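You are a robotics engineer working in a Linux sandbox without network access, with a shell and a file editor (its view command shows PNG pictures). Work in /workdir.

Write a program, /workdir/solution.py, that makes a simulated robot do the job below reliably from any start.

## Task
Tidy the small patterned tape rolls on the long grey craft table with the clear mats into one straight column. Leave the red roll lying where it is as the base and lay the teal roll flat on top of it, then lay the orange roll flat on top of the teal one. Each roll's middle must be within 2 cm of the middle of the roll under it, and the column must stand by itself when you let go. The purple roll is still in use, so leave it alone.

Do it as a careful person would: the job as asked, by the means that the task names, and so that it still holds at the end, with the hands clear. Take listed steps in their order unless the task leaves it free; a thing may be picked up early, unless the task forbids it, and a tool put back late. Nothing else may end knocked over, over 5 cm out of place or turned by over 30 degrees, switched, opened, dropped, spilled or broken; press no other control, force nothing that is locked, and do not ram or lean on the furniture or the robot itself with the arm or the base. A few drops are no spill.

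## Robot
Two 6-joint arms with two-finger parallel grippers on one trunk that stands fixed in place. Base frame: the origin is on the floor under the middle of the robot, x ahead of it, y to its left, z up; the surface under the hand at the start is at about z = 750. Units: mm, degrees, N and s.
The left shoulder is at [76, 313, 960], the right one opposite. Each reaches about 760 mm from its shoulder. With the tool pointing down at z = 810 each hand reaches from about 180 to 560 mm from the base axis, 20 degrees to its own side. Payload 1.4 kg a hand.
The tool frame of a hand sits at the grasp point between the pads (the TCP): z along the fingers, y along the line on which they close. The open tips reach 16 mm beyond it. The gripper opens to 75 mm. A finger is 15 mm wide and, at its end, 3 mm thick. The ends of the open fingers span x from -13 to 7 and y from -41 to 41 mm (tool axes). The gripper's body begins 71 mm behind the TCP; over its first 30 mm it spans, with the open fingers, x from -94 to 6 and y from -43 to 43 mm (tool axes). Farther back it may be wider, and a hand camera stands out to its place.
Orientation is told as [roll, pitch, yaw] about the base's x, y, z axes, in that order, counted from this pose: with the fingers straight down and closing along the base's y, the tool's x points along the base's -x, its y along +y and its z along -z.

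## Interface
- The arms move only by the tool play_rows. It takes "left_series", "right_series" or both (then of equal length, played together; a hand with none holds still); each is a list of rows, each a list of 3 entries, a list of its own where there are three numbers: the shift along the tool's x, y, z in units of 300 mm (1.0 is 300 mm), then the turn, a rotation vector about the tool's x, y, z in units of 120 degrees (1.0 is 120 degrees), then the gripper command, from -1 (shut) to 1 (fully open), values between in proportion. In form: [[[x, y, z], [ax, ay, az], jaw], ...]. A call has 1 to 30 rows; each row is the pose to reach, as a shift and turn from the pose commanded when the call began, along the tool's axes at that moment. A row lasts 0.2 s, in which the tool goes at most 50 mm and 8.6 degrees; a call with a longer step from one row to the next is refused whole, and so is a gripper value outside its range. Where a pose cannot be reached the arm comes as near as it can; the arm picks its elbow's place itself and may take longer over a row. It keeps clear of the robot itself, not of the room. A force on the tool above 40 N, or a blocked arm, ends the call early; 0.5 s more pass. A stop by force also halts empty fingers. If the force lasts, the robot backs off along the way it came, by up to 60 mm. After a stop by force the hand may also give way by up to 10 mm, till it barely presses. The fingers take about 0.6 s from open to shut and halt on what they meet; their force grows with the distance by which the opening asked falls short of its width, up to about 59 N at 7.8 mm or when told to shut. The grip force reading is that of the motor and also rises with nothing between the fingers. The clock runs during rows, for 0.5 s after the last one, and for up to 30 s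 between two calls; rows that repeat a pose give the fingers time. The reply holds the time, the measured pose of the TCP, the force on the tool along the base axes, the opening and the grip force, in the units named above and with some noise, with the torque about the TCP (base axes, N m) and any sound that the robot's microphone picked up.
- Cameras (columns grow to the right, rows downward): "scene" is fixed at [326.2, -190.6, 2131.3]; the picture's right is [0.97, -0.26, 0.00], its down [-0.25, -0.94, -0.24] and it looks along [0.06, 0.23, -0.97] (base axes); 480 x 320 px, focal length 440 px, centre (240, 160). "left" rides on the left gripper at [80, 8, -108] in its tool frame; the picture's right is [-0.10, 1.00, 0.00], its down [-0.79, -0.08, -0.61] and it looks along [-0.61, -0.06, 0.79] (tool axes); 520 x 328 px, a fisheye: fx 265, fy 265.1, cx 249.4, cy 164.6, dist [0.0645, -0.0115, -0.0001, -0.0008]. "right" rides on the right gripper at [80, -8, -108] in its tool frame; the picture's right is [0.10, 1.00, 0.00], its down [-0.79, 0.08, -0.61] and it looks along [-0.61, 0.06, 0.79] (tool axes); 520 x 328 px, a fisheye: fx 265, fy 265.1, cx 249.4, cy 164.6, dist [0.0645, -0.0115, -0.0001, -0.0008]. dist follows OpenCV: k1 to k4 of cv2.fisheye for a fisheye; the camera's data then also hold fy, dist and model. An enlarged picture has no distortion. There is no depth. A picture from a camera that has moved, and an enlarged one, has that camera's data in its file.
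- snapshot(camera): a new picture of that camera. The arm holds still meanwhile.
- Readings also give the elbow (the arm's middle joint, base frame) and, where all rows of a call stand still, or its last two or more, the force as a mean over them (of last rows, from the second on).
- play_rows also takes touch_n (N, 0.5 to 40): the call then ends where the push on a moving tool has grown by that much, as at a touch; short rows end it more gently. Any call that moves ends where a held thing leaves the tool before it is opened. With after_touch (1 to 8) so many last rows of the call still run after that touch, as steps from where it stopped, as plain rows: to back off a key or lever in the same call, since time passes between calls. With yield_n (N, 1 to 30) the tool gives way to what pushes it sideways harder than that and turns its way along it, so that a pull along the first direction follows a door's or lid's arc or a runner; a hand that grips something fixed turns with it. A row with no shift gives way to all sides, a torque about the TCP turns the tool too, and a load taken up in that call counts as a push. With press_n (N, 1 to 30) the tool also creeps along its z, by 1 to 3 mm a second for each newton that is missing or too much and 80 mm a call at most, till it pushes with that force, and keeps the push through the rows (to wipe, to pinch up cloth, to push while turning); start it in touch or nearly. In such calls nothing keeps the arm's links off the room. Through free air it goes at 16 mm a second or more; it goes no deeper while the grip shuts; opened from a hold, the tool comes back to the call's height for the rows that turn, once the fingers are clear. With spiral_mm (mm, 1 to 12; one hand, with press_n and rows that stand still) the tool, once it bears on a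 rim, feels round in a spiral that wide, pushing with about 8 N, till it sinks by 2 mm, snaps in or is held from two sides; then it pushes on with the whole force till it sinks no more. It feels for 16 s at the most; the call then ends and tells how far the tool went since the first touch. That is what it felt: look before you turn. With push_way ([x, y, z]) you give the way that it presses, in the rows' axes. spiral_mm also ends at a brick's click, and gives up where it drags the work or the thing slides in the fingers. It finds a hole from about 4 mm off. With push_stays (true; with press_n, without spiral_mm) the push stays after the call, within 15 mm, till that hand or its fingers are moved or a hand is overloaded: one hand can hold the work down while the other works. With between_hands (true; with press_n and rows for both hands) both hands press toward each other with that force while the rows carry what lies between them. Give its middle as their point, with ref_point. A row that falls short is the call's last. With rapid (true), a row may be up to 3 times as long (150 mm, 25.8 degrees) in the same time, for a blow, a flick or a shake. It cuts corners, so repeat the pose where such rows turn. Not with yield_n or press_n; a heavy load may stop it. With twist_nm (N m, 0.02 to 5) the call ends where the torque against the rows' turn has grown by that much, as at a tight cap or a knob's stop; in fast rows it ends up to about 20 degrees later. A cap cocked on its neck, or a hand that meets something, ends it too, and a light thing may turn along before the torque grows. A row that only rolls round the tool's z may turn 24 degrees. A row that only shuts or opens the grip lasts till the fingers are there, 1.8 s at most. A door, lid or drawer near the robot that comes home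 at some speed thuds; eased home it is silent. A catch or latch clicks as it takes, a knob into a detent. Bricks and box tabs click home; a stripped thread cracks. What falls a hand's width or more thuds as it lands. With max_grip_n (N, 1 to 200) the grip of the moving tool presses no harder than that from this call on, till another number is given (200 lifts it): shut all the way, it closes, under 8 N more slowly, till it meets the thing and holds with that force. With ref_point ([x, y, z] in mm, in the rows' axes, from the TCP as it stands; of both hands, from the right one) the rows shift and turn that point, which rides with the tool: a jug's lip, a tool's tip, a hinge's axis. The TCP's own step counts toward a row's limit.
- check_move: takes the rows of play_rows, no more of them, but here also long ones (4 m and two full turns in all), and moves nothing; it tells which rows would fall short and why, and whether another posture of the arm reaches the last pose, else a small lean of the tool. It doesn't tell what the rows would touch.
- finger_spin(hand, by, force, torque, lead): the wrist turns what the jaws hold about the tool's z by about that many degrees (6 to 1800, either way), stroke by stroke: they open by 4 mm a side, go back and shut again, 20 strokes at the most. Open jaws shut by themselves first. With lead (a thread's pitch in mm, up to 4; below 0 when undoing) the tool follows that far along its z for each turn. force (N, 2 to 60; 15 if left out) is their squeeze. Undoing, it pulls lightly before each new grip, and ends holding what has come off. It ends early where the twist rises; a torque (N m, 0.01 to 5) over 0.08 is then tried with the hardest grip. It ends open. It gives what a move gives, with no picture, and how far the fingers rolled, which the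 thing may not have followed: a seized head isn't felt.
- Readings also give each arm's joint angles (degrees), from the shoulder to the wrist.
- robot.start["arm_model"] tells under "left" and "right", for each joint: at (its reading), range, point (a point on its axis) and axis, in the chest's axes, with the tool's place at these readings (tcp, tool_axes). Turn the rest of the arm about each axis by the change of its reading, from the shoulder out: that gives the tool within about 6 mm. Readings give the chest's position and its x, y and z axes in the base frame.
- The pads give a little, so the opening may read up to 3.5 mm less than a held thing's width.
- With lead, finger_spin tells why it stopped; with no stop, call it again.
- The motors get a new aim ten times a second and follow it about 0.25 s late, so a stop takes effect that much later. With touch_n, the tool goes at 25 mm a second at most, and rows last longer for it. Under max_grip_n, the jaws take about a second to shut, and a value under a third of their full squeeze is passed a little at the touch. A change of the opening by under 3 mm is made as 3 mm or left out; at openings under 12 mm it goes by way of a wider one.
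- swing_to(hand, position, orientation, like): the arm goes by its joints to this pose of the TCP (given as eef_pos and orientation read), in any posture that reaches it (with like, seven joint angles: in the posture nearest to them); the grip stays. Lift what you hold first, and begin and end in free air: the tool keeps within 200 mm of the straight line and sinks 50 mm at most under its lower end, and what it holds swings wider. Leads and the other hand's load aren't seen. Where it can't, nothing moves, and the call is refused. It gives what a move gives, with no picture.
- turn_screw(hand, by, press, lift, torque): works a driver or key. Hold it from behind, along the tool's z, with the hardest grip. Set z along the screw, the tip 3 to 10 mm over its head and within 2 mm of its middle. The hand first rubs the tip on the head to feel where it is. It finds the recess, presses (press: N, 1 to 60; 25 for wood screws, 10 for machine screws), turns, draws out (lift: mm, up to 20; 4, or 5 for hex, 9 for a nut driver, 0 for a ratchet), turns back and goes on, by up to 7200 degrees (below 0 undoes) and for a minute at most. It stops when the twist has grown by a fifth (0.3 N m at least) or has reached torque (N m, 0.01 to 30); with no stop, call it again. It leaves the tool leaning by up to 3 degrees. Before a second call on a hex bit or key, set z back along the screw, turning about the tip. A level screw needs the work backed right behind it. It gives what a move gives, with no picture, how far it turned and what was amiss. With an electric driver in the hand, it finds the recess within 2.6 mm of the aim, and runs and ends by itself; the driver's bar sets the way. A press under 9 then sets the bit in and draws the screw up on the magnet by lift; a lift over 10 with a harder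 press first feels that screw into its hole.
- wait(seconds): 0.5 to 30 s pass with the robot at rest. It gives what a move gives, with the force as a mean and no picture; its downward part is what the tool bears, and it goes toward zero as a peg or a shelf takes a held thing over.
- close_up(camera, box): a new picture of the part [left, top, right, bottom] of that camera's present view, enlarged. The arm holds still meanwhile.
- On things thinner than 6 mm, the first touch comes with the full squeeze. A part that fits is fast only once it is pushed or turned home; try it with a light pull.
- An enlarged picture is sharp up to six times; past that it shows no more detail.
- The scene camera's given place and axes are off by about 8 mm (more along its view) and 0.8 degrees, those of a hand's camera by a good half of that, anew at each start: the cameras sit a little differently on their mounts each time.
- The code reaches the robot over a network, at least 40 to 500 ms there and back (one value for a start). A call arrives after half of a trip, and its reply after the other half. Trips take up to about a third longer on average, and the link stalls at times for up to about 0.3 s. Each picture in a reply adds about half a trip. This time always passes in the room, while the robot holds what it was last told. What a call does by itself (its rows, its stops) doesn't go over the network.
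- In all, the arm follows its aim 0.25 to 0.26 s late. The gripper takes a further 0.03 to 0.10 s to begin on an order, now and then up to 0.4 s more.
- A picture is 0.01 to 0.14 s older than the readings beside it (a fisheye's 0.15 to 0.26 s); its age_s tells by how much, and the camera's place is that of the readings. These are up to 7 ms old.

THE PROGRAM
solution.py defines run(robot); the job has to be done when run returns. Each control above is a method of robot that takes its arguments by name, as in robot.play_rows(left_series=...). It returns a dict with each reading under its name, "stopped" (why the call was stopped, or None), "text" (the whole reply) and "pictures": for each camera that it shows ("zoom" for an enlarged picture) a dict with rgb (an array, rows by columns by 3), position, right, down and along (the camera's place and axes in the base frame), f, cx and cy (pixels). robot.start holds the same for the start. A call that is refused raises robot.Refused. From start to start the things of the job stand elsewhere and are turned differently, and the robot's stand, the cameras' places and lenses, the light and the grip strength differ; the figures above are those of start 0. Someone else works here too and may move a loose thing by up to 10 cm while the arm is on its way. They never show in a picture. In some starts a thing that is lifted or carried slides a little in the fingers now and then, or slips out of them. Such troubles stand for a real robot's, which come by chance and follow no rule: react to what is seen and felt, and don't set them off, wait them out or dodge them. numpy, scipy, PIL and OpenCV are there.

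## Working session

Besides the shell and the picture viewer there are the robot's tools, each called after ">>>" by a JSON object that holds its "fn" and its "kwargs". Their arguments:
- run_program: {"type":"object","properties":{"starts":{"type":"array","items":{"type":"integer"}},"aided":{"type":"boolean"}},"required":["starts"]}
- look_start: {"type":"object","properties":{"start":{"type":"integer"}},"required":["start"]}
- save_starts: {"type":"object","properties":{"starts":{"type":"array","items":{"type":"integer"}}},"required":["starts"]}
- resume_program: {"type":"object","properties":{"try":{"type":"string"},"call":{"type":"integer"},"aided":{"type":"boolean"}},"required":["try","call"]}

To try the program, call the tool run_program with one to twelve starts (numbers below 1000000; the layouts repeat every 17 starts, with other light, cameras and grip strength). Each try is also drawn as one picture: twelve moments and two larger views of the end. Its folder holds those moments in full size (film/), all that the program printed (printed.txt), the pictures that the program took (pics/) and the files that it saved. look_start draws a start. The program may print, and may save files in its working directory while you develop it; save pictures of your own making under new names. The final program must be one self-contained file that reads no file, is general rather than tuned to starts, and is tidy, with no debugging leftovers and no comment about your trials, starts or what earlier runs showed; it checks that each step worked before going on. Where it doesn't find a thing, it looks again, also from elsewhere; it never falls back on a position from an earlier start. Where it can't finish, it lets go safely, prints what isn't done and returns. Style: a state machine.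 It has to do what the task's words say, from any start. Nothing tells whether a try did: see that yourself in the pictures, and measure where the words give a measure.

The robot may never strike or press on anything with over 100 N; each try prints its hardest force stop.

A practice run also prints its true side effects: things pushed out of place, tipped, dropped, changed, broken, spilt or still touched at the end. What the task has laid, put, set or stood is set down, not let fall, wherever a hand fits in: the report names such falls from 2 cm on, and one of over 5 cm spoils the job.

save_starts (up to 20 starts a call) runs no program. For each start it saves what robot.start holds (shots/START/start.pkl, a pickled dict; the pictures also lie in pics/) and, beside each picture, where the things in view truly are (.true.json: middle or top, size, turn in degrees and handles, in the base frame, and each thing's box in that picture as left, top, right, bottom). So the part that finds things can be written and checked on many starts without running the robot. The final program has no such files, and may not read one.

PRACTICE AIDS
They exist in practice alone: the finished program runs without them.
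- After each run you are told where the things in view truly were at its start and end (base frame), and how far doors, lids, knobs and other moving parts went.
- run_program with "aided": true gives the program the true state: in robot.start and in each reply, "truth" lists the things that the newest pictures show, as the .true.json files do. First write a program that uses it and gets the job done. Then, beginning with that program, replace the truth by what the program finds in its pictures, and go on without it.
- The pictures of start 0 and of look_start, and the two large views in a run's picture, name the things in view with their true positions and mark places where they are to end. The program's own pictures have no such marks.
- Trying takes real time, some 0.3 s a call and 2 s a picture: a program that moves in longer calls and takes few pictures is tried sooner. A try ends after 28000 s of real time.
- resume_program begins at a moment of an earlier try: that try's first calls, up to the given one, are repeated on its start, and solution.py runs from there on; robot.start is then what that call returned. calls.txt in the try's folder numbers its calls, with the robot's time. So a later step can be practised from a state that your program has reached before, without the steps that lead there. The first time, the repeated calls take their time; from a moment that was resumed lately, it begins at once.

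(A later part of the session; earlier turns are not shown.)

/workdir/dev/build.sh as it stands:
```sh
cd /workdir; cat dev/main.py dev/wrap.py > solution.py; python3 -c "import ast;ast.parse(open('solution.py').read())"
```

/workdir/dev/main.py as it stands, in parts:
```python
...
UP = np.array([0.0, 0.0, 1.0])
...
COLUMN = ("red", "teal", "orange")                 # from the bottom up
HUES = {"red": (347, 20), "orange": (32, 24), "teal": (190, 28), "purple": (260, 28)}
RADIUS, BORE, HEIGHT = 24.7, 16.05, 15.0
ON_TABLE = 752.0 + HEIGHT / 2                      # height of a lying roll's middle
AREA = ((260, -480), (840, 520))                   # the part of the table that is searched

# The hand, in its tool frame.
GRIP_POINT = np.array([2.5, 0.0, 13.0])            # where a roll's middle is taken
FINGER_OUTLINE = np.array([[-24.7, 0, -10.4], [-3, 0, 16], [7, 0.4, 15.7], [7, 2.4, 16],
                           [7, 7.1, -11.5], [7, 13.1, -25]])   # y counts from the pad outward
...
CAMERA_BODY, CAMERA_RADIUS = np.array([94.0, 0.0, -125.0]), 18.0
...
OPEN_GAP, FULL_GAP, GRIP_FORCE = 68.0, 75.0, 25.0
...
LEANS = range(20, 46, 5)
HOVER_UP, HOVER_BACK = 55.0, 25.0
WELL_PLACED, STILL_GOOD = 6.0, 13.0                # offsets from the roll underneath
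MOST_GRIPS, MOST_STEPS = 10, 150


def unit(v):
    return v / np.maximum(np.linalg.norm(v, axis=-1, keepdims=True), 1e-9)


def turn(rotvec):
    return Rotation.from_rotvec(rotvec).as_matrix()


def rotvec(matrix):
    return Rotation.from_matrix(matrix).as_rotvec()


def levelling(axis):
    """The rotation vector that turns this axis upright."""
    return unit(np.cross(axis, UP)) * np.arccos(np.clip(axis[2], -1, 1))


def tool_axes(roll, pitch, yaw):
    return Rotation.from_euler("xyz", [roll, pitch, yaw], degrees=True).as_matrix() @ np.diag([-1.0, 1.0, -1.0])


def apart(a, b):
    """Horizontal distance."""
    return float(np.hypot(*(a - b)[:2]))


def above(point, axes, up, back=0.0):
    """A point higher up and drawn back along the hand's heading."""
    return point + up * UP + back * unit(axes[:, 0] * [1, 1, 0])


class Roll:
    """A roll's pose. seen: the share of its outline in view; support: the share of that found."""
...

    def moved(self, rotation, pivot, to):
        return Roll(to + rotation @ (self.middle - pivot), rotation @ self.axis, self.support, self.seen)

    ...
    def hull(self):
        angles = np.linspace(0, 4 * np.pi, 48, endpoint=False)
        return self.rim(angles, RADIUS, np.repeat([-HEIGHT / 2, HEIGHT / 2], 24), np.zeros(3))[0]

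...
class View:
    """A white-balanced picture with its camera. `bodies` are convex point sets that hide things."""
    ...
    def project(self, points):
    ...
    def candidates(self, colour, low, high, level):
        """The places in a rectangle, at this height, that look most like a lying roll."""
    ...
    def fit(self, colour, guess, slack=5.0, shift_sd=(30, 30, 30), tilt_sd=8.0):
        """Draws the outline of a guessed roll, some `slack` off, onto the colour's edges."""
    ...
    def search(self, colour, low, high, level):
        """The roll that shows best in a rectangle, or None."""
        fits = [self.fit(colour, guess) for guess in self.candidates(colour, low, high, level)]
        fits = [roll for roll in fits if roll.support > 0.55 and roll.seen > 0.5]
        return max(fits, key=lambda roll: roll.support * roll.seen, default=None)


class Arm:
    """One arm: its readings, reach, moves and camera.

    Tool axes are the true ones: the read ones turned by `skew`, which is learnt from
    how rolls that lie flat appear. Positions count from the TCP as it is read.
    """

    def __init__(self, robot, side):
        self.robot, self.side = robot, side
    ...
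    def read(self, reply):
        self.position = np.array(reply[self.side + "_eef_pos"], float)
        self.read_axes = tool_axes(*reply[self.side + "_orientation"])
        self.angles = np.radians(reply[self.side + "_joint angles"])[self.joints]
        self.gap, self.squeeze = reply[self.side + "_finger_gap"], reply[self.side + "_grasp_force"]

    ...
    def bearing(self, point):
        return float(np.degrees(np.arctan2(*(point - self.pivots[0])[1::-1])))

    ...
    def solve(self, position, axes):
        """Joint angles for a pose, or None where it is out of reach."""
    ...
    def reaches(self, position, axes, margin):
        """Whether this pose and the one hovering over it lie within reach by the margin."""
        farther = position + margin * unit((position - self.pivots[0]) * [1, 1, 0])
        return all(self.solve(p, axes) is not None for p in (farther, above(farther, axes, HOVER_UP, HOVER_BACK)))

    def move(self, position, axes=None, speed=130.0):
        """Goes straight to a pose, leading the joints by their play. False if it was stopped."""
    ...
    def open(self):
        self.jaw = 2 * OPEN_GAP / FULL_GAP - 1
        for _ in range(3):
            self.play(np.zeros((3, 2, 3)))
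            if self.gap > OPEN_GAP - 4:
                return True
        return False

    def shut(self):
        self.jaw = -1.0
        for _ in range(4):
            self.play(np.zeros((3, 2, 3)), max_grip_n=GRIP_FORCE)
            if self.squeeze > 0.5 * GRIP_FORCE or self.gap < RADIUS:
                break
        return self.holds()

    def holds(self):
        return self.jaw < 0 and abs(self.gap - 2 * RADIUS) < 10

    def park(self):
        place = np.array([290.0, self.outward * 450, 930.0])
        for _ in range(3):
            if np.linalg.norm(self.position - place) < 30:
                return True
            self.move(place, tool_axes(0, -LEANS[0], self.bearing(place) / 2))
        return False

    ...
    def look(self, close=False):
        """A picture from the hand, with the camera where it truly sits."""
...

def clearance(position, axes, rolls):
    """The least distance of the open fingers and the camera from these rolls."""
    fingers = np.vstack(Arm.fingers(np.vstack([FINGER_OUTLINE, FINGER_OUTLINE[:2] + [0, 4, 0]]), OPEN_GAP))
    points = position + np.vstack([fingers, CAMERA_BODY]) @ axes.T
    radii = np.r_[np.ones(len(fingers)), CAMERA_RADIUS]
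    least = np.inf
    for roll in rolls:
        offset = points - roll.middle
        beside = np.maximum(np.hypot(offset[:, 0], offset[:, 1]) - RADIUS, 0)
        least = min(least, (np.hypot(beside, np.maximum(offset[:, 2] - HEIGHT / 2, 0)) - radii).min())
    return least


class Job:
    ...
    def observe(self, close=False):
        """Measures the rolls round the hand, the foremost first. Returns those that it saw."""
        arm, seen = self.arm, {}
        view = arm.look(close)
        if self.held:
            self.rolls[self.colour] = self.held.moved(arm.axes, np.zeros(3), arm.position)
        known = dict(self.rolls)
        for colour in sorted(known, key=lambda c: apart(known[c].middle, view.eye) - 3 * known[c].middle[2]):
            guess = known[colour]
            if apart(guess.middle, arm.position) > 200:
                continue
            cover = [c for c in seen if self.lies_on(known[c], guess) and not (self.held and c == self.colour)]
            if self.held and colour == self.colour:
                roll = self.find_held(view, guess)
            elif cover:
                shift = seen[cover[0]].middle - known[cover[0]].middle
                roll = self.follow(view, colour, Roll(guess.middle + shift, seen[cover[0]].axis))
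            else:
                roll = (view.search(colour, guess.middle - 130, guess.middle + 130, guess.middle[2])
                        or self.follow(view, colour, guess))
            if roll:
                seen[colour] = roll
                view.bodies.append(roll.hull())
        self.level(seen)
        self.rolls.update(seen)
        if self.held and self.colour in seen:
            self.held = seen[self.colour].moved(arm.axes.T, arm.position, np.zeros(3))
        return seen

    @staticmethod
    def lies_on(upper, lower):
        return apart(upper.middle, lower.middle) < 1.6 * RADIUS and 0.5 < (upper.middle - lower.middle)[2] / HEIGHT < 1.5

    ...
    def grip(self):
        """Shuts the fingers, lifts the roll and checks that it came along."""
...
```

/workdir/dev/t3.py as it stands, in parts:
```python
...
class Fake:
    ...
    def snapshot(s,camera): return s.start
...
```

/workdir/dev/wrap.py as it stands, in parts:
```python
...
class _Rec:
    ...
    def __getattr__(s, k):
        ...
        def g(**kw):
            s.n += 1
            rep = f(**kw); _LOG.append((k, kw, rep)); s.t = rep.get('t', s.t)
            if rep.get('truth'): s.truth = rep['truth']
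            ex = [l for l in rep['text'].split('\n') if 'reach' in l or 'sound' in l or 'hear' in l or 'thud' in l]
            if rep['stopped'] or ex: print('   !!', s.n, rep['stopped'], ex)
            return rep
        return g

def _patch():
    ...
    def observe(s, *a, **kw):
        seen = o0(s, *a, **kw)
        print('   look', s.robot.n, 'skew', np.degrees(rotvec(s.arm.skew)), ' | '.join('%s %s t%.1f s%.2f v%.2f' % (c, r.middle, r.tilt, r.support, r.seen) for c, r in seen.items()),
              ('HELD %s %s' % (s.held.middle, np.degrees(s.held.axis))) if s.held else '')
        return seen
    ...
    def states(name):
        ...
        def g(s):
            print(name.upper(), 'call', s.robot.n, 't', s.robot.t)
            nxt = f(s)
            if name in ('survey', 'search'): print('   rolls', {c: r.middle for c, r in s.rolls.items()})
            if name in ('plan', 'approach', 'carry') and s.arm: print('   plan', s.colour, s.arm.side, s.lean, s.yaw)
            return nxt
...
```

View /tmp/m.png

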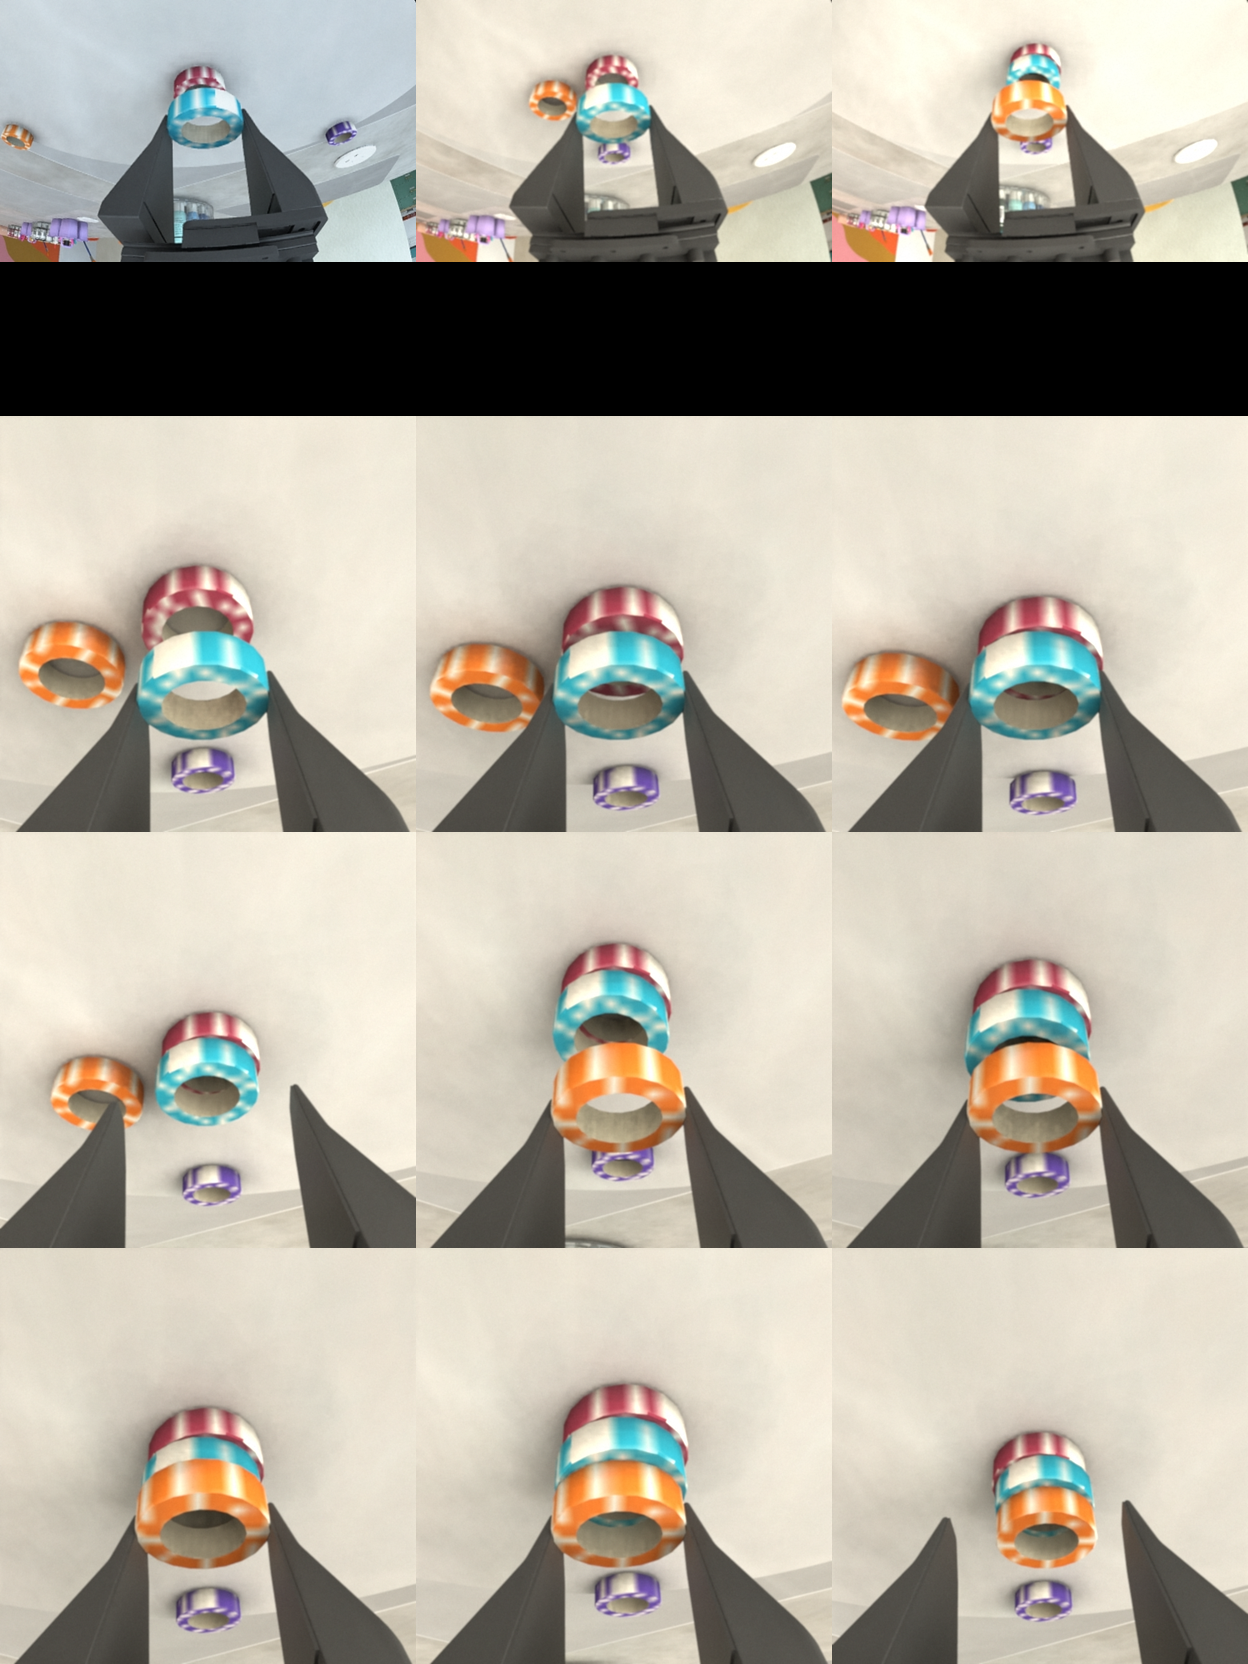

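```bash
cd /workdir && cp dev/main.py dev/main_v1.py && python3 - <<'EOF'
src = open('dev/main.py').read()
head = src[:src.index('def clearance(')]
head = head.replace('''ON_TABLE = 752.0 + HEIGHT / 2                      # height of a lying roll's middle
AREA = ((260, -480), (840, 520))                   # the part of the table that is searched
''','''TABLE = 752.0
ON_TABLE = TABLE + HEIGHT / 2                      # height of a lying roll's middle
AREA = ((260, -480), (840, 520))                   # the part of the table that is searched
''')
head = head.replace('''HOVER_UP, HOVER_BACK = 55.0, 25.0
WELL_PLACED, STILL_GOOD = 6.0, 13.0                # offsets from the roll underneath
MOST_GRIPS, MOST_STEPS = 10, 150
''','''HOVER, CARRY_GAP = 70.0, 20.0                      # of the empty hand, of a held roll over the others
WELL_PLACED, STILL_GOOD = 7.0, 14.0                # offsets from the roll underneath
MOST_PLANS, MOST_CARRIES = 16, 4
''')
head = head.replace('''def above(point, axes, up, back=0.0):
    """A point higher up and drawn back along the hand's heading."""
    return point + up * UP + back * unit(axes[:, 0] * [1, 1, 0])
''','''def hovering(position, axes):
    """The place over this one, and a little short of it, from which the hand looks first."""
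    return position + HOVER * UP + 25 * unit(axes[:, 0] * [1, 1, 0])
''')
head = head.replace('''    def moved(self, rotation, pivot, to):''','''    def lies_on(self, lower):
        return apart(self.middle, lower.middle) < 1.8 * RADIUS and self.middle[2] > lower.middle[2] + HEIGHT / 3

    def moved(self, rotation, pivot, to):''')
head = head.replace('''        fits = [self.fit(colour, guess) for guess in self.candidates(colour, low, high, level)]
        fits = [roll for roll in fits if roll.support > 0.55 and roll.seen > 0.5]
        return max(fits, key=lambda roll: roll.support * roll.seen, default=None)
''','''        fits = [self.fit(colour, guess) for guess in self.candidates(colour, low, high, level)]
        fits = [self.fit(colour, Roll(roll.middle), slack=2.0, tilt_sd=0.5)
                if roll.seen < 0.7 and roll.tilt < 12 else roll for roll in fits]
        fits = [roll for roll in fits if roll.support > 0.55 and roll.seen > 0.5]
        return max(fits, key=lambda roll: roll.support * roll.seen, default=None)

    def follow(self, colour, places):
        """A level, partly hidden roll near one of these places, or None."""
        fits = [self.fit(colour, Roll(place), slack=3.0, shift_sd=(4, 4, 1), tilt_sd=0.5) for place in places]
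        fits = [roll for roll, place in zip(fits, places)
                if roll.support > 0.4 and np.linalg.norm(roll.middle - place) < 12]
        return max(fits, key=lambda roll: roll.support, default=None)
''')
head = head.replace('''        """Whether this pose and the one hovering over it lie within reach by the margin."""
        farther = position + margin * unit((position - self.pivots[0]) * [1, 1, 0])
        return all(self.solve(p, axes) is not None for p in (farther, above(farther, axes, HOVER_UP, HOVER_BACK)))
''','''        """Whether this pose and those over it lie within reach by the margin."""
        farther = position + margin * unit((position - self.pivots[0]) * [1, 1, 0])
        return all(self.solve(p, axes) is not None for p in (farther, farther + 45 * UP, hovering(farther, axes)))
''')
head = head.replace('''                break
        return self.holds()

    def holds(self):
        return self.jaw < 0 and abs(self.gap - 2 * RADIUS) < 10
''','''                break
        return abs(self.gap - 2 * RADIUS) < 6

    def holds(self):
        return self.jaw < 0 and self.gap > 5

    def rise(self, height):
        """Goes straight up, at least nearly that far."""
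        level = self.position[2] + height
        for _ in range(2):
            if self.position[2] < level - 6:
                self.move(self.position + (level - self.position[2]) * UP, speed=60)
''')
tail = '''def leaning_grip(lean):
    """How a lying roll sits in the tool frame when the hand takes it with this lean."""
    return Roll(GRIP_POINT, tool_axes(0, -lean, 0).T @ UP)


def hand_pose(grip, middle, yaw):
    """The hand's place and axes at which a roll, gripped like this, lies level at `middle`."""
    axes = tool_axes(0, 0, yaw)
    axes = turn(levelling(axes @ grip.axis)) @ axes
    return middle - axes @ grip.middle, axes


def clearance(position, axes, rolls):
    """The least distance of the open fingers and the camera from these rolls, and of the camera from the table."""
    fingers = np.vstack(Arm.fingers(np.vstack([FINGER_OUTLINE, FINGER_OUTLINE[:2] + [0, 4, 0]]), OPEN_GAP))
    points = position + np.vstack([fingers, CAMERA_BODY]) @ axes.T
    radii = np.r_[np.ones(len(fingers)), CAMERA_RADIUS]
    least = points[-1, 2] - CAMERA_RADIUS - TABLE
    for roll in rolls:
        offset = points - roll.middle
        beside = np.maximum(np.hypot(offset[:, 0], offset[:, 1]) - RADIUS, 0)
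        least = min(least, (np.hypot(beside, np.maximum(offset[:, 2] - HEIGHT / 2, 0)) - radii).min())
    return least


class Job:
    """The state machine. Each state is a method that returns the next one, or None at the end."""

    def __init__(self, robot):
        self.robot = robot
        self.arms = [Arm(robot, side) for side in ("left", "right")]
        self.rolls = {}             # where each roll was last seen
        self.arm = self.arms[0]     # the arm at work
        self.colour = None          # the roll that it is to move
        self.base = None            # the roll on which that is to lie; None: on the table, at `spot`
        self.spot = None
        self.grip = None            # the roll in the tool frame, as planned
        self.held = None            # the same as seen, while it is in the fingers
        self.yaw = None
        self.plans = self.carries = 0
        self.redone = set()         # rolls that were laid a second time to centre them
        self.trouble = None         # why the job can't be finished

    def run(self):
        state = self.survey
        while state:
            try:
                state = state()
            except self.robot.Refused as refusal:
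                if self.trouble:
                    return self.report()
                state = self.give_up(f"a call was refused ({refusal})")

    def give_up(self, trouble):
        self.trouble = trouble
        return self.set_aside if self.arm.holds() else self.finish

    def report(self):
        left = COLUMN[self.stacked():]
        if left:
            print(f"Not done: {' and '.join(left)} not stacked, because {self.trouble}.")
        else:
            print("Done: teal lies on red and orange on teal.")

    # ---- looking ----

    def observe(self, close=False):
        """Measures the rolls round the hand, the foremost first. Returns those that it saw."""
        arm, seen, hidden = self.arm, {}, {}
        view = arm.look(close)
        known = dict(self.rolls)
        if self.held:
            known.pop(self.colour)
            self.rolls[self.colour] = self.held.moved(arm.axes, np.zeros(3), arm.position)
            roll = self.find_held(view, self.rolls[self.colour])
            view.bodies.append((roll or self.rolls[self.colour]).hull())
            if roll:
                seen[self.colour] = roll
        for colour in sorted(known, key=lambda c: apart(known[c].middle, view.eye) - 3 * known[c].middle[2]):
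            place = known[colour].middle
            if apart(place, arm.position) > 200:
                continue
            shifts = [roll.middle - known[c].middle for c, roll in {**seen, **hidden}.items()
                      if c in known and known[c].lies_on(known[colour])]
            roll = (view.search(colour, place - 130, place + 130, place[2])
                    or view.follow(colour, [place + shift for shift in [*shifts[-1:], 0]]))
            if roll:
                seen[colour] = roll
                view.bodies.append(roll.hull())
            elif shifts:
                hidden[colour] = known[colour].moved(np.eye(3), 0, shifts[-1])
        correction = self.level(seen)
        self.rolls.update({colour: roll.moved(correction, arm.position, arm.position)
                           for colour, roll in {**seen, **hidden}.items()})
        if self.held and self.colour in seen:
            self.held = self.rolls[self.colour].moved(arm.axes.T, arm.position, np.zeros(3))
        return set(seen)

    def find_held(self, view, guess):
        """The roll in the fingers, which may have slid or swung there, or None."""
        fits = [view.fit(self.colour, guess, slack=3.0)]
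        if fits[0].support < 0.7:
            for swing in np.radians([-50, -25, 0, 25, 50]):
                swung = guess.moved(turn(swing * self.arm.axes[:, 1]), guess.middle, guess.middle - 4 * UP)
                fits.append(view.fit(self.colour, swung, tilt_sd=15.0))
        best = max(fits, key=lambda roll: roll.support)
        return best if best.support > 0.5 and np.linalg.norm(best.middle - guess.middle) < RADIUS else None

    def level(self, seen):
        """Corrects the tool's tilt by the nearest roll that lies flat. Returns the correcting turn."""
        arm = self.arm
        flat = [roll for colour, roll in seen.items()
                if roll.seen > 0.7 and roll.support > 0.6 and not (self.held and colour == self.colour)]
        for roll in sorted(flat, key=lambda roll: apart(roll.middle, arm.position)):
            correction = turn(levelling(roll.axis))
            skew = arm.read_axes.T @ correction @ arm.axes
            if np.degrees(np.linalg.norm(rotvec(skew))) < 10:
                arm.skew = skew
                return correction
        return np.eye(3)

    def stacked(self):
        """How many rolls, from the bottom up, a hand camera has shown to be in place."""
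        count = 1
        for below, colour in zip(COLUMN, COLUMN[1:]):
            lower, upper = self.rolls.get(below), self.rolls.get(colour)
            if not (lower and upper and upper.seen) or (self.held and colour == self.colour):
                break
            offset = upper.middle - lower.middle - HEIGHT * UP
            if np.hypot(*offset[:2]) > STILL_GOOD or abs(offset[2]) > HEIGHT / 2 or upper.tilt > 8:
                break
            count += 1
        return count

    # ---- planning ----

    def others(self):
        return [roll for colour, roll in self.rolls.items() if colour != self.colour]

    def neighbours(self, middle):
        """The rolls that the fingers must keep off at this place: all but those right under it."""
        return [roll for roll in self.others() if apart(roll.middle, middle) > RADIUS]

    def goal(self):
        return self.rolls[self.base].middle + HEIGHT * UP if self.base else self.spot

    def is_free(self, spot):
        return all(apart(spot, roll.middle) > 3.4 * RADIUS for roll in self.others())

    def free_spots(self):
        """Clear places on the table between the two arms, the handiest first."""
        spots = [np.array([x, y, ON_TABLE]) for x in range(400, 501, 25) for y in range(-150, 151, 25)]
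        start = self.rolls[self.colour].middle
        return sorted(filter(self.is_free, spots), key=lambda spot: apart(spot, start) + 0.7 * (spot[0] + abs(spot[1])))

    def best_yaw(self, arm, grip, middle, margin):
        """The cheapest heading for taking or leaving a roll there: (cost, yaw), or None."""
        options = []
        for swing in range(-70, 71, 10):
            yaw = arm.bearing(middle) + swing
            room = clearance(*hand_pose(grip, middle, yaw), self.neighbours(middle))
            if room > 2:
                options.append((0.15 * abs(swing) + 2 * max(0.0, 16 - room), yaw))
        for cost, yaw in sorted(options):
            if arm.reaches(*hand_pose(grip, middle, yaw), margin):
                return cost, yaw
        return None

    def choose_grip(self, arms, start):
        """Chooses the arm, lean and heading that serve both this place and the goal. False if none does."""
        for margin in (20, 3):
            options = []
            for arm in arms:
                for lean in LEANS:
                    if options and min(options)[0] <= lean:
                        break
                    take, leave = (self.best_yaw(arm, leaning_grip(lean), end, margin) for end in (start, self.goal()))
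                    if take and leave:
                        options.append((lean + take[0] + leave[0], arms.index(arm), lean, take[1]))
            if options:
                _, index, lean, self.yaw = min(options)
                self.arm, self.grip = arms[index], leaning_grip(lean)
                return True
        return False

    def steer(self, grip, middle, speed):
        """Brings the grip's middle there; a slight tilt of the hand is left as it is. False if stopped."""
        axes = hand_pose(grip, middle, self.yaw)[1]
        if np.degrees(np.linalg.norm(rotvec(axes @ self.arm.axes.T))) < 2.5:
            axes = self.arm.axes
        return self.arm.move(middle - axes @ grip.middle, axes, speed)

    def lift_clear(self):
        """Raises the held roll over all the others. Returns the height to carry it at."""
        level = max([ON_TABLE] + [roll.middle[2] for roll in self.others()]) + HEIGHT + CARRY_GAP
        self.arm.rise(level - (self.arm.position + self.arm.axes @ self.held.middle)[2])
        return level

    # ---- states ----

    def survey(self):
        """Takes both arms out of the way and finds the rolls with the scene camera."""
        for arm in self.arms:
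            arm.park()
        view = View(self.robot.snapshot(camera="scene")["pictures"]["scene"])
        size = view.value.shape[::-1]
        for colour in HUES:
            for guess in view.candidates(colour, *AREA, ON_TABLE):
                if colour in self.rolls and apart(guess.middle, self.rolls[colour].middle) < 2 * RADIUS:
                    break
                corner = np.clip(view.project(guess.middle) - [45, 30], 0, np.subtract(size, [90, 60])).astype(int)
                box = [*corner.tolist(), *(corner + [90, 60]).tolist()]
                zoom = View(self.robot.close_up(camera="scene", box=box)["pictures"]["zoom"])
                roll = zoom.fit(colour, guess, shift_sd=(30, 30, 0.1), tilt_sd=8.0)
                if roll.support > 0.55:
                    self.rolls.pop(colour, None)
                    under = [r.middle[2] + HEIGHT for r in self.rolls.values() if apart(r.middle, roll.middle) < 1.6 * RADIUS]
                    self.rolls[colour] = Roll([*roll.middle[:2], max(under, default=ON_TABLE)])
                    break
        return self.plan if set(COLUMN) <= set(self.rolls) else self.search

    def search(self):
        """Looks over the table with the hand cameras for the rolls that are missing."""
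        for arm in self.arms:
            arm.open()
            for x, y in ((320, 280), (460, 280), (460, 80), (320, 40)):
                place = np.array([x, arm.outward * y, TABLE + 150])
                arm.move(place, tool_axes(0, -LEANS[0], arm.bearing(place) / 2))
                view = arm.look()
                for colour in HUES:
                    roll = colour not in self.rolls and view.search(colour, *AREA, ON_TABLE)
                    if roll:
                        self.rolls[colour] = Roll([*roll.middle[:2], ON_TABLE])
                if set(COLUMN) <= set(self.rolls):
                    return self.plan
            arm.park()
        return self.give_up(f"no camera shows {' or '.join(c for c in COLUMN if c not in self.rolls)}")

    def plan(self):
        """Decides which roll goes where next, and with which arm."""
        count = self.stacked()
        if count == len(COLUMN) or self.trouble:
            return self.finish
        self.plans += 1
        if self.plans > MOST_PLANS:
            return self.give_up("too many attempts failed")
        self.base, self.colour = COLUMN[count - 1:count + 1]
        in_the_way = [c for c in COLUMN[count + 1:]
                      if any(self.rolls[c].lies_on(self.rolls[lower]) for lower in (self.base, self.colour))]
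        if in_the_way:
            self.colour = in_the_way[0]
        elif self.choose_grip(self.arms, self.rolls[self.colour].middle):
            return self.approach
        elif not self.choose_grip(self.arms, self.goal()):
            return self.give_up(f"no hand can get at the {self.base} roll")
        self.base = None            # by way of the table, where either arm can take it
        for self.spot in self.free_spots()[:3]:
            if self.choose_grip(self.arms, self.rolls[self.colour].middle):
                return self.approach
        return self.give_up(f"no hand can get at the {self.colour} roll")

    def approach(self):
        """Hovers over the roll and looks where it is now."""
        arm = self.arm
        self.arms[1 - self.arms.index(arm)].park()
        arm.open()
        for _ in range(3):
            place = self.rolls[self.colour].middle
            position, axes = hand_pose(self.grip, place, self.yaw)
            arm.move(hovering(position, axes), axes)
            if self.colour not in self.observe():
                del self.rolls[self.colour]
                return self.survey
            if not self.choose_grip([arm], self.rolls[self.colour].middle):
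                break
            if apart(self.rolls[self.colour].middle, place) < 30:
                return self.descend
        return self.plan

    def descend(self):
        """Brings the open fingers down round the roll, in steps that are each checked."""
        arm = self.arm
        for height, tolerance in ((45, 8.0), (24, 4.0), (0, 3.5)):
            for _ in range(4):
                went = self.steer(self.grip, self.rolls[self.colour].middle + height * UP, speed=60)
                if not went or self.colour not in self.observe(close=True):
                    return self.back_off
                place = self.rolls[self.colour].middle
                miss = arm.position + arm.axes @ GRIP_POINT - place - height * UP
                room = clearance(*hand_pose(self.grip, place, self.yaw), self.neighbours(place))
                if np.hypot(*miss[:2]) > 20 or room < 0 or (not height and miss[2] > 8):
                    return self.back_off
                if np.hypot(*miss[:2]) < tolerance and (height or abs(miss[2]) < 2.5):
                    break
            else:
                return self.back_off
        return self.take

    def back_off(self):
        self.arm.rise(45)
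        return self.plan

    def take(self):
        """Shuts the fingers and checks that they have the roll across its middle."""
        arm = self.arm
        if arm.shut():
            self.held = self.rolls[self.colour].moved(arm.axes.T, arm.position, np.zeros(3))
            self.held.middle[1] = 0
            if self.colour in self.observe(close=True):
                self.carries = 0
                return self.carry if self.base else self.set_aside
        self.held = None
        arm.open()
        return self.back_off

    def carry(self):
        """Carries the roll to the side of the column, where it doesn't hide it, and looks where that is now."""
        arm = self.arm
        self.carries += 1
        level = self.lift_clear()
        if not arm.holds():
            return self.lost
        if self.carries > MOST_CARRIES:
            return self.set_aside
        heading = self.best_yaw(arm, self.held, self.goal(), 0)
        if not heading:
            return self.set_aside
        position, axes = hand_pose(self.held, np.r_[self.goal()[:2], level], heading[1])
        sides = sorted((position + side * axes[:, 1] for side in (-60, 60)), key=lambda p: apart(p, arm.position))
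        for place in (*sides, position + 30 * UP):
            if arm.solve(place, axes) is None:
                continue
            arm.move(place, axes, speed=100)
            if not arm.holds():
                return self.lost
            seen = self.observe()
            if self.colour not in seen:
                return self.set_aside
            if self.base in seen:
                heading = self.best_yaw(arm, self.held, self.goal(), 0)
                if not heading or COLUMN[self.stacked() - 1] != self.base:
                    return self.set_aside
                self.yaw = heading[1]
                return self.centre
        del self.rolls[self.base]
        return self.set_aside

    def centre(self):
        """Centres the roll just over the column, in steps that are each checked."""
        for height, tolerance in ((CARRY_GAP, 5.0), (9, 3.5)):
            for _ in range(3):
                went = self.steer(self.held, self.goal() + height * UP, speed=50)
                if not self.arm.holds():
                    return self.lost
                if not went or not {self.colour, self.base} <= self.observe(close=True):
                    return self.carry
                roll = self.rolls[self.colour]
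                if apart(roll.middle, self.goal()) > 20 or roll.tilt > 10:
                    return self.carry
                if apart(roll.middle, self.goal()) < tolerance and roll.tilt < 4:
                    break
        return self.touch_down

    def touch_down(self):
        """Lowers the roll the last bit, till it is seen or felt to rest on the column."""
        arm = self.arm
        for step in range(4):
            way = self.goal() - self.rolls[self.colour].middle - 1.5 * UP
            if step:
                way[:2] = 0         # sideways it would drag the column along
            height = arm.position[2]
            arm.move(arm.position + way, speed=30)
            if not arm.holds():
                return self.lost
            self.observe(close=True)
            miss = self.rolls[self.colour].middle - self.goal()
            if np.hypot(*miss[:2]) > (WELL_PLACED if self.carries < 2 else STILL_GOOD):
                break
            if miss[2] < 1.5 or (step and miss[2] < 5 and height - arm.position[2] < -0.3 * way[2]):
                return self.release
        return self.carry

    def set_aside(self):
        """Lays the roll on a free spot of the table, lowering it till the hand sinks no more."""
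        arm = self.arm
        self.base, self.held = None, self.held or self.grip
        level = self.lift_clear()
        for spot in self.free_spots():
            heading = arm.holds() and self.is_free(spot) and self.best_yaw(arm, self.grip, spot, 3)
            if heading:
                self.yaw = heading[1]
                self.steer(self.grip, np.r_[spot[:2], level], speed=100)
                self.observe()
                if self.is_free(spot):
                    break
        while arm.holds() and arm.position[2] > TABLE - 5:
            height = arm.position[2]
            drop = max(8.0, (height - TABLE) / 2 - 10)
            arm.move(arm.position - drop * UP, speed=40)
            if height - arm.position[2] < 0.3 * drop:
                break
        if not arm.holds():
            return self.lost
        self.observe(close=True)
        return self.release

    def lost(self):
        """The roll has slipped out: it has to be found anew."""
        self.held = None
        del self.rolls[self.colour]
        self.arm.rise(45)
        return self.survey

    def release(self):
        """Opens the fingers and lifts them straight off."""
        if not self.arm.open():
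            self.trouble = "the fingers don't open"
            return self.report
        self.held = None
        self.arm.rise(40)
        return self.inspect

    def inspect(self):
        """Checks how the roll lies by itself. One that is off centre is laid once more."""
        if self.colour not in self.observe(close=True) and self.colour not in self.observe():
            del self.rolls[self.colour]
        elif self.base and self.colour not in self.redone:
            place = self.rolls[self.colour].middle
            if apart(place, self.goal()) > WELL_PLACED and self.choose_grip([self.arm], place):
                self.redone.add(self.colour)
                return self.approach
        return self.survey

    def finish(self):
        for arm in self.arms:
            arm.park()
        return self.report


def run(robot):
    Job(robot).run()
'''
open('dev/main.py','w').write(head+tail)
w=open('dev/wrap.py').read()
w=w.replace("for c, r in seen.items()),","for c, r in s.rolls.items() if c in seen),")
w=w.replace("print('   plan', s.colour, s.arm.side, s.lean, s.yaw)","print('   plan', s.colour, '->', s.base, s.arm.side, s.grip and round(s.grip.tilt), s.yaw and round(s.yaw))")
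w=w.replace("            if rep.get('truth'): s.truth = rep['truth']\n","""            if rep.get('truth'):
                tr = rep['truth']; tr = tr['things'] if isinstance(tr, dict) else tr
                now = [t.get('centre') for t in tr if t.get('name') == 'washi tape']
                s.truth = now
""")
w=w.replace("        return seen\n","        if s.robot.truth: print('      true', s.robot.truth)\n        return seen\n")
open('dev/wrap.py','w').write(w)
EOF
python3 - <<'EOF'
import pickle
st,log=pickle.load(open('/workdir/runs/007_start12/log.pkl','rb'))
for k,kw,rep in log[8:12]:
    print(k, type(rep.get('truth')), str(rep.get('truth'))[:600])
EOF
sh dev/build.sh
```

```text
play_rows <class 'list'> [{'name': 'washi tape', 'centre': [460.0, 145.0, 759.0], 'size': [50.0, 43.0, 15.0], 'yaw': 178.0, 'tilt': 0, 'foot_top_z': [752.0, 767.0]}, {'name': 'washi tape', 'centre': [490.0, 50.0, 759.0], 'size': [50.0, 43.0, 15.0], 'yaw': -90.0, 'tilt': 0, 'foot_top_z': [752.0, 767.0]}, {'name': 'washi tape', 'centre': [475.0, -17.0, 759.0], 'size': [50.0, 43.0, 15.0], 'yaw': -159.0, 'tilt': 0, 'foot_top_z': [752.0, 767.0]}, {'name': 'washi tape', 'centre': [613.0, -37.0, 759.0], 'size': [50.0, 43.0, 15.0], 'yaw': 147.0, 'tilt': 0, 'foot_top_z': [752.0, 767.0]}, {'name': 'craft mat', 'centre': [502.0,
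snapshot <class 'list'> [{'name': 'washi tape', 'centre': [460.0, 145.0, 759.0], 'size': [50.0, 43.0, 15.0], 'yaw': 178.0, 'tilt': 0, 'foot_top_z': [752.0, 767.0]}, {'name': 'washi tape', 'centre': [490.0, 50.0, 759.0], 'size': [50.0, 43.0, 15.0], 'yaw': -90.0, 'tilt': 0, 'foot_top_z': [752.0, 767.0]}, {'name': 'washi tape', 'centre': [475.0, -17.0, 759.0], 'size': [50.0, 43.0, 15.0], 'yaw': -159.0, 'tilt': 0, 'foot_top_z': [752.0, 767.0]}, {'name': 'washi tape', 'centre': [613.0, -37.0, 759.0], 'size': [50.0, 43.0, 15.0], 'yaw': 147.0, 'tilt': 0, 'foot_top_z': [752.0, 767.0]}, {'name': 'craft mat', 'centre': [502.0,
play_rows <class 'list'> [{'name': 'washi tape', 'centre': [460.0, 145.0, 759.0], 'size': [50.0, 43.0, 15.0], 'yaw': 178.0, 'tilt': 0, 'foot_top_z': [752.0, 767.0]}, {'name': 'washi tape', 'centre': [490.0, 50.0, 759.0], 'size': [50.0, 43.0, 15.0], 'yaw': -90.0, 'tilt': 0, 'foot_top_z': [752.0, 767.0]}, {'name': 'washi tape', 'centre': [475.0, -17.0, 759.0], 'size': [50.0, 43.0, 15.0], 'yaw': -159.0, 'tilt': 0, 'foot_top_z': [752.0, 767.0]}, {'name': 'washi tape', 'centre': [613.0, -37.0, 759.0], 'size': [50.0, 43.0, 15.0], 'yaw': 147.0, 'tilt': 0, 'foot_top_z': [752.0, 767.0]}, {'name': 'craft mat', 'centre': [502.0,
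close_up <class 'list'> [{'name': 'washi tape', 'centre': [460.0, 145.0, 759.0], 'size': [50.0, 43.0, 15.0], 'yaw': 178.0, 'tilt': 0, 'foot_top_z': [752.0, 767.0]}, {'name': 'washi tape', 'centre': [490.0, 50.0, 759.0], 'size': [50.0, 43.0, 15.0], 'yaw': -90.0, 'tilt': 0, 'foot_top_z': [752.0, 767.0]}, {'name': 'washi tape', 'centre': [475.0, -17.0, 759.0], 'size': [50.0, 43.0, 15.0], 'yaw': -159.0, 'tilt': 0, 'foot_top_z': [752.0, 767.0]}, {'name': 'washi tape', 'centre': [613.0, -37.0, 759.0], 'size': [50.0, 43.0, 15.0], 'yaw': 147.0, 'tilt': 0, 'foot_top_z': [752.0, 767.0]}, {'name': 'craft mat', 'centre': [502.0,
```

>>> {"fn": "run_program", "kwargs": {"starts": [0,2,6,4], "aided": true}}

```text
start 0: the program crashed; ended at 14 s after 10 calls; force stops 0; side effects: none; picture: runs/008_start0/film.png
truly, at the start (base frame, mm): washi tape middle [522.0, 330.0, 759.0], turned 145.0 degrees; washi tape middle [540.0, 50.0, 759.0], turned -90.0 degrees; washi tape middle [436.0, -209.0, 759.0], turned -2.0 degrees; washi tape middle [750.0, 175.0, 759.0], turned -64.0 degrees; craft mat middle [552.0, 55.0, 751.0], turned -91.0 degrees; paint bottle middle [779.0, -279.0, 817.0], turned 128.0 degrees; paint bottle middle [771.0, -317.0, 817.0], turned 87.0 degrees; paint bottle middle [799.0, -246.0, 817.0], turned 159.0 degrees
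truly, at the end (base frame, mm): washi tape middle [522.0, 330.0, 759.0], turned 145.0 degrees; washi tape middle [540.0, 50.0, 759.0], turned -90.0 degrees; washi tape middle [436.0, -209.0, 759.0], turned -2.0 degrees; washi tape middle [750.0, 175.0, 759.0], turned -64.0 degrees; craft mat middle [552.0, 55.0, 751.0], turned -91.0 degrees; craft mat middle [532.0, -772.0, 751.0], turned -91.0 degrees
SURVEY call 0 t 0
   move l [290. 450. 930.] by [ 46.9 -35.4 -71.7] err [-0.3  0.3  0.1] [-0.1 -0.  -0.1] gap 74.9 0.1
   move r [ 290. -450.  930.] by [ -86.4 -325.6    6.7] err [ 2.4 -1.9 -0.5] [-0.1  0.4 -0. ] gap 74.9 0.1
   rolls {'red': array([533.7,  52.8, 759.5]), 'orange': array([ 429.1, -208.7,  759.5]), 'teal': array([515.1, 335.5, 759.5]), 'purple': array([745.3, 179. , 759.5])}
PLAN call 7 t 5.7
   plan teal -> red left 20 4
APPROACH call 7 t 5.7
   move l [488.1 333.3 842.6] by [ 198.4 -116.4  -88. ] err [ 1.1  1.1 -1.8] [0.3 0.5 0.2] gap 68.1 0.1
   mount [array([ 3.5, -3.3,  2.9])]
   look 10 skew [ 0.2 -0.5 -0.1] teal [526.2 329.  758.1] t0.0 s0.89 v1.00 
      true [[522.0, 330.0, 759.0], [540.0, 50.0, 759.0], [436.0, -209.0, 759.0], [750.0, 175.0, 759.0]]
   plan teal -> red left 20 4
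DESCEND call 10 t 13.4
Traceback (most recent call last):
  File "solution.py", line 931, in run
    _run(_Rec(robot))
    ~~~~^^^^^^^^^^^^^
  File "solution.py", line 863, in run
    Job(robot).run()
    ~~~~~~~~~~~~~~^^
  File "solution.py", line 470, in run
    state = state()
  File "solution.py", line 915, in g
    nxt = f(s)
  File "solution.py", line 707, in descend
    went = self.steer(self.grip, self.rolls[self.colour].middle + height * UP, speed=60)
  File "solution.py", line 613, in steer
    return self.arm.move(middle - axes @ grip.middle, axes, speed)
           ~~~~~~~~~~~~~^^^^^^^^^^^^^^^^^^^^^^^^^^^^^^^^^^^^^^^^^^
TypeError: _patch.<locals>.move() takes from 2 to 3 positional arguments but 4 were given

start 2: the program crashed; ended at 14 s after 10 calls; force stops 0; side effects: none; picture: runs/008_start2/film.png
truly, at the start (base frame, mm): washi tape middle [466.0, 88.0, 759.0], turned 33.0 degrees; washi tape middle [590.0, 0.0, 759.0], turned -90.0 degrees; washi tape middle [441.0, -242.0, 759.0], turned -179.0 degrees; washi tape middle [666.0, 113.0, 759.0], turned -148.0 degrees; craft mat middle [602.0, 5.0, 751.0], turned -91.0 degrees
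truly, at the end (base frame, mm): washi tape middle [466.0, 88.0, 759.0], turned 33.0 degrees; washi tape middle [590.0, 0.0, 759.0], turned -90.0 degrees; washi tape middle [441.0, -242.0, 759.0], turned -179.0 degrees; washi tape middle [666.0, 113.0, 759.0], turned -148.0 degrees; craft mat middle [602.0, 5.0, 751.0], turned -91.0 degrees
SURVEY call 0 t 0
   move l [290. 450. 930.] by [-57.5 -44.8   4.8] err [ 0.2  0.2 -0.7] [ 0.4 -0.2 -0.3] gap 75.0 0.2
   move r [ 290. -450.  930.] by [ -12.5 -310.9  -66.8] err [ 2.1 -1.1  1.5] [-0.2 -0.   0.2] gap 75.0 0.0
   rolls {'red': array([587.5,  17.1, 759.5]), 'orange': array([ 439.2, -224.7,  759.5]), 'teal': array([463. , 104.6, 759.5]), 'purple': array([663.3, 130.1, 759.5])}
PLAN call 7 t 5.6
   plan teal -> red left 35 -26
APPROACH call 7 t 5.6
   move l [435.6 117.9 841.6] by [ 145.9 -332.4  -87.6] err [2.1 0.1 1.4] [0.3 0.2 0.1] gap 68.0 0.0
   mount [array([ 0.7, -0.7,  6.7])]
   look 10 skew [ 2.5 -4.5 -1.7] red [597.1  -9.  746.5] t1.4 s0.88 v1.00 | teal [473.7  89.9 747.1] t0.0 s0.89 v1.00 
      true [[466.0, 88.0, 759.0], [590.0, 0.0, 759.0], [441.0, -242.0, 759.0], [666.0, 113.0, 759.0]]
   plan teal -> red left 40 -27
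DESCEND call 10 t 14.0
Traceback (most recent call last):
  File "solution.py", line 931, in run
    _run(_Rec(robot))
    ~~~~^^^^^^^^^^^^^
  File "solution.py", line 863, in run
    Job(robot).run()
    ~~~~~~~~~~~~~~^^
  File "solution.py", line 470, in run
    state = state()
  File "solution.py", line 915, in g
    nxt = f(s)
  File "solution.py", line 707, in descend
    went = self.steer(self.grip, self.rolls[self.colour].middle + height * UP, speed=60)
  File "solution.py", line 613, in steer
    return self.arm.move(middle - axes @ grip.middle, axes, speed)
           ~~~~~~~~~~~~~^^^^^^^^^^^^^^^^^^^^^^^^^^^^^^^^^^^^^^^^^^
TypeError: _patch.<locals>.move() takes from 2 to 3 positional arguments but 4 were given

start 6: the program crashed; ended at 17 s after 10 calls; force stops 0; side effects: none; picture: runs/008_start6/film.png
truly, at the start (base frame, mm): washi tape middle [385.0, 149.0, 759.0], turned 90.0 degrees; washi tape middle [540.0, -50.0, 759.0], turned -90.0 degrees; washi tape middle [472.0, -76.0, 759.0], turned -89.0 degrees; washi tape middle [673.0, 90.0, 759.0], turned 111.0 degrees; craft mat middle [552.0, -45.0, 751.0], turned -91.0 degrees
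truly, at the end (base frame, mm): washi tape middle [385.0, 149.0, 759.0], turned 90.0 degrees; washi tape middle [540.0, -50.0, 759.0], turned -90.0 degrees; washi tape middle [472.0, -76.0, 759.0], turned -89.0 degrees; washi tape middle [673.0, 90.0, 759.0], turned 111.0 degrees; craft mat middle [552.0, -45.0, 751.0], turned -91.0 degrees
SURVEY call 0 t 0
   move l [290. 450. 930.] by [-73.3 290.3   6.1] err [ 0.8 -0.5 -1.2] [-0.1  0.5 -0.3] gap 75.1 0.1
   move r [ 290. -450.  930.] by [ -81.9 -317.4    6.4] err [ 1.8 -0.9 -1. ] [-0.2  0.1 -0. ] gap 75.1 0.0
   rolls {'red': array([534.5, -57.4, 759.5]), 'orange': array([466.5, -83.6, 759.5]), 'teal': array([378.6, 141.4, 759.5]), 'purple': array([667. ,  82.8, 759.5])}
PLAN call 7 t 6.8
   plan teal -> red right 20 54
APPROACH call 7 t 6.8
   move r [362.8 119.5 842.6] by [ 70.9 571.4 -86.4] err [ 2.2 -2.3  5.1] [-0.2 -0.6 -0.4] gap 67.9 0.0
   mount [array([ 4.2, -3.5, -3.6])]
   look 10 skew [ 0.7  1.9 -0.3] teal [380.7 158.9 761. ] t0.0 s0.91 v1.00 
      true [[385.0, 149.0, 759.0], [540.0, -50.0, 759.0], [472.0, -76.0, 759.0], [673.0, 90.0, 759.0]]
   plan teal -> red right 25 55
DESCEND call 10 t 16.6
Traceback (most recent call last):
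  File "solution.py", line 931, in run
    _run(_Rec(robot))
    ~~~~^^^^^^^^^^^^^
  File "solution.py", line 863, in run
    Job(robot).run()
    ~~~~~~~~~~~~~~^^
  File "solution.py", line 470, in run
    state = state()
  File "solution.py", line 915, in g
    nxt = f(s)
  File "solution.py", line 707, in descend
    went = self.steer(self.grip, self.rolls[self.colour].middle + height * UP, speed=60)
  File "solution.py", line 613, in steer
    return self.arm.move(middle - axes @ grip.middle, axes, speed)
           ~~~~~~~~~~~~~^^^^^^^^^^^^^^^^^^^^^^^^^^^^^^^^^^^^^^^^^^
TypeError: _patch.<locals>.move() takes from 2 to 3 positional arguments but 4 were given

start 4: the program crashed; ended at 11 s after 10 calls; force stops 0; side effects: none; picture: runs/008_start4/film.png
truly, at the start (base frame, mm): washi tape middle [512.0, 76.0, 759.0], turned -48.0 degrees; washi tape middle [490.0, 0.0, 759.0], turned -90.0 degrees; washi tape middle [483.0, -230.0, 759.0], turned 12.0 degrees; washi tape middle [679.0, -77.0, 759.0], turned 7.0 degrees; craft mat middle [502.0, 5.0, 751.0], turned -91.0 degrees; paint bottle middle [729.0, -329.0, 817.0], turned 128.0 degrees; paint bottle middle [721.0, -367.0, 817.0], turned 87.0 degrees; paint bottle middle [749.0, -296.0, 817.0], turned 159.0 degrees; paint bottle middle [725.0, -407.0, 817.0], turned -4.0 degrees; paint bottle middle [763.0, -343.0, 817.0], turned 88.0 degrees
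truly, at the end (base frame, mm): washi tape middle [512.0, 76.0, 759.0], turned -48.0 degrees; washi tape middle [490.0, 0.0, 759.0], turned -90.0 degrees; washi tape middle [483.0, -230.0, 759.0], turned 12.0 degrees; washi tape middle [679.0, -77.0, 759.0], turned 7.0 degrees; craft mat middle [502.0, 5.0, 751.0], turned -91.0 degrees
SURVEY call 0 t 0
   move l [290. 450. 930.] by [ 12.    9.2 -79.4] err [-0.1  0.9  1.4] [-0.   0.  -0.1] gap 74.9 0.1
   move r [ 290. -450.  930.] by [ -63.8 -218.8  -33.4] err [ 0.3  0.9 -5.3] [0.6 0.8 0.3] gap 74.9 0.0
   rolls {'red': array([475.8,  -5.1, 759.5]), 'orange': array([ 468.4, -237.3,  759.5]), 'teal': array([498. ,  71.3, 759.5]), 'purple': array([665.4, -82.5, 759.5])}
PLAN call 7 t 4.5
   plan teal -> red left 20 -28
APPROACH call 7 t 4.5
   move l [474.   83.9 842.6] by [ 184.  -367.   -87.5] err [ 2.   0.7 -0.7] [ 0.6 -0.4 -0.1] gap 68.0 0.2
   mount [array([ 0.7, -4.1, -1.4])]
   look 10 skew [-0.2 -0.9  0.1] red [491.2  -4.4 759.2] t1.5 s0.89 v0.91 | teal [514.   72.  757.7] t0.0 s0.93 v1.00 
      true [[512.0, 76.0, 759.0], [490.0, 0.0, 759.0], [483.0, -230.0, 759.0], [679.0, -77.0, 759.0]]
   plan teal -> red left 20 -27
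DESCEND call 10 t 11.3
Traceback (most recent call last):
  File "solution.py", line 931, in run
    _run(_Rec(robot))
    ~~~~^^^^^^^^^^^^^
  File "solution.py", line 863, in run
    Job(robot).run()
    ~~~~~~~~~~~~~~^^
  File "solution.py", line 470, in run
    state = state()
  File "solution.py", line 915, in g
    nxt = f(s)
  File "solution.py", line 707, in descend
    went = self.steer(self.grip, self.rolls[self.colour].middle + height * UP, speed=60)
  File "solution.py", line 613, in steer
    return self.arm.move(middle - axes @ grip.middle, axes, speed)
           ~~~~~~~~~~~~~^^^^^^^^^^^^^^^^^^^^^^^^^^^^^^^^^^^^^^^^^^
TypeError: _patch.<locals>.move() takes from 2 to 3 positional arguments but 4 were given
```

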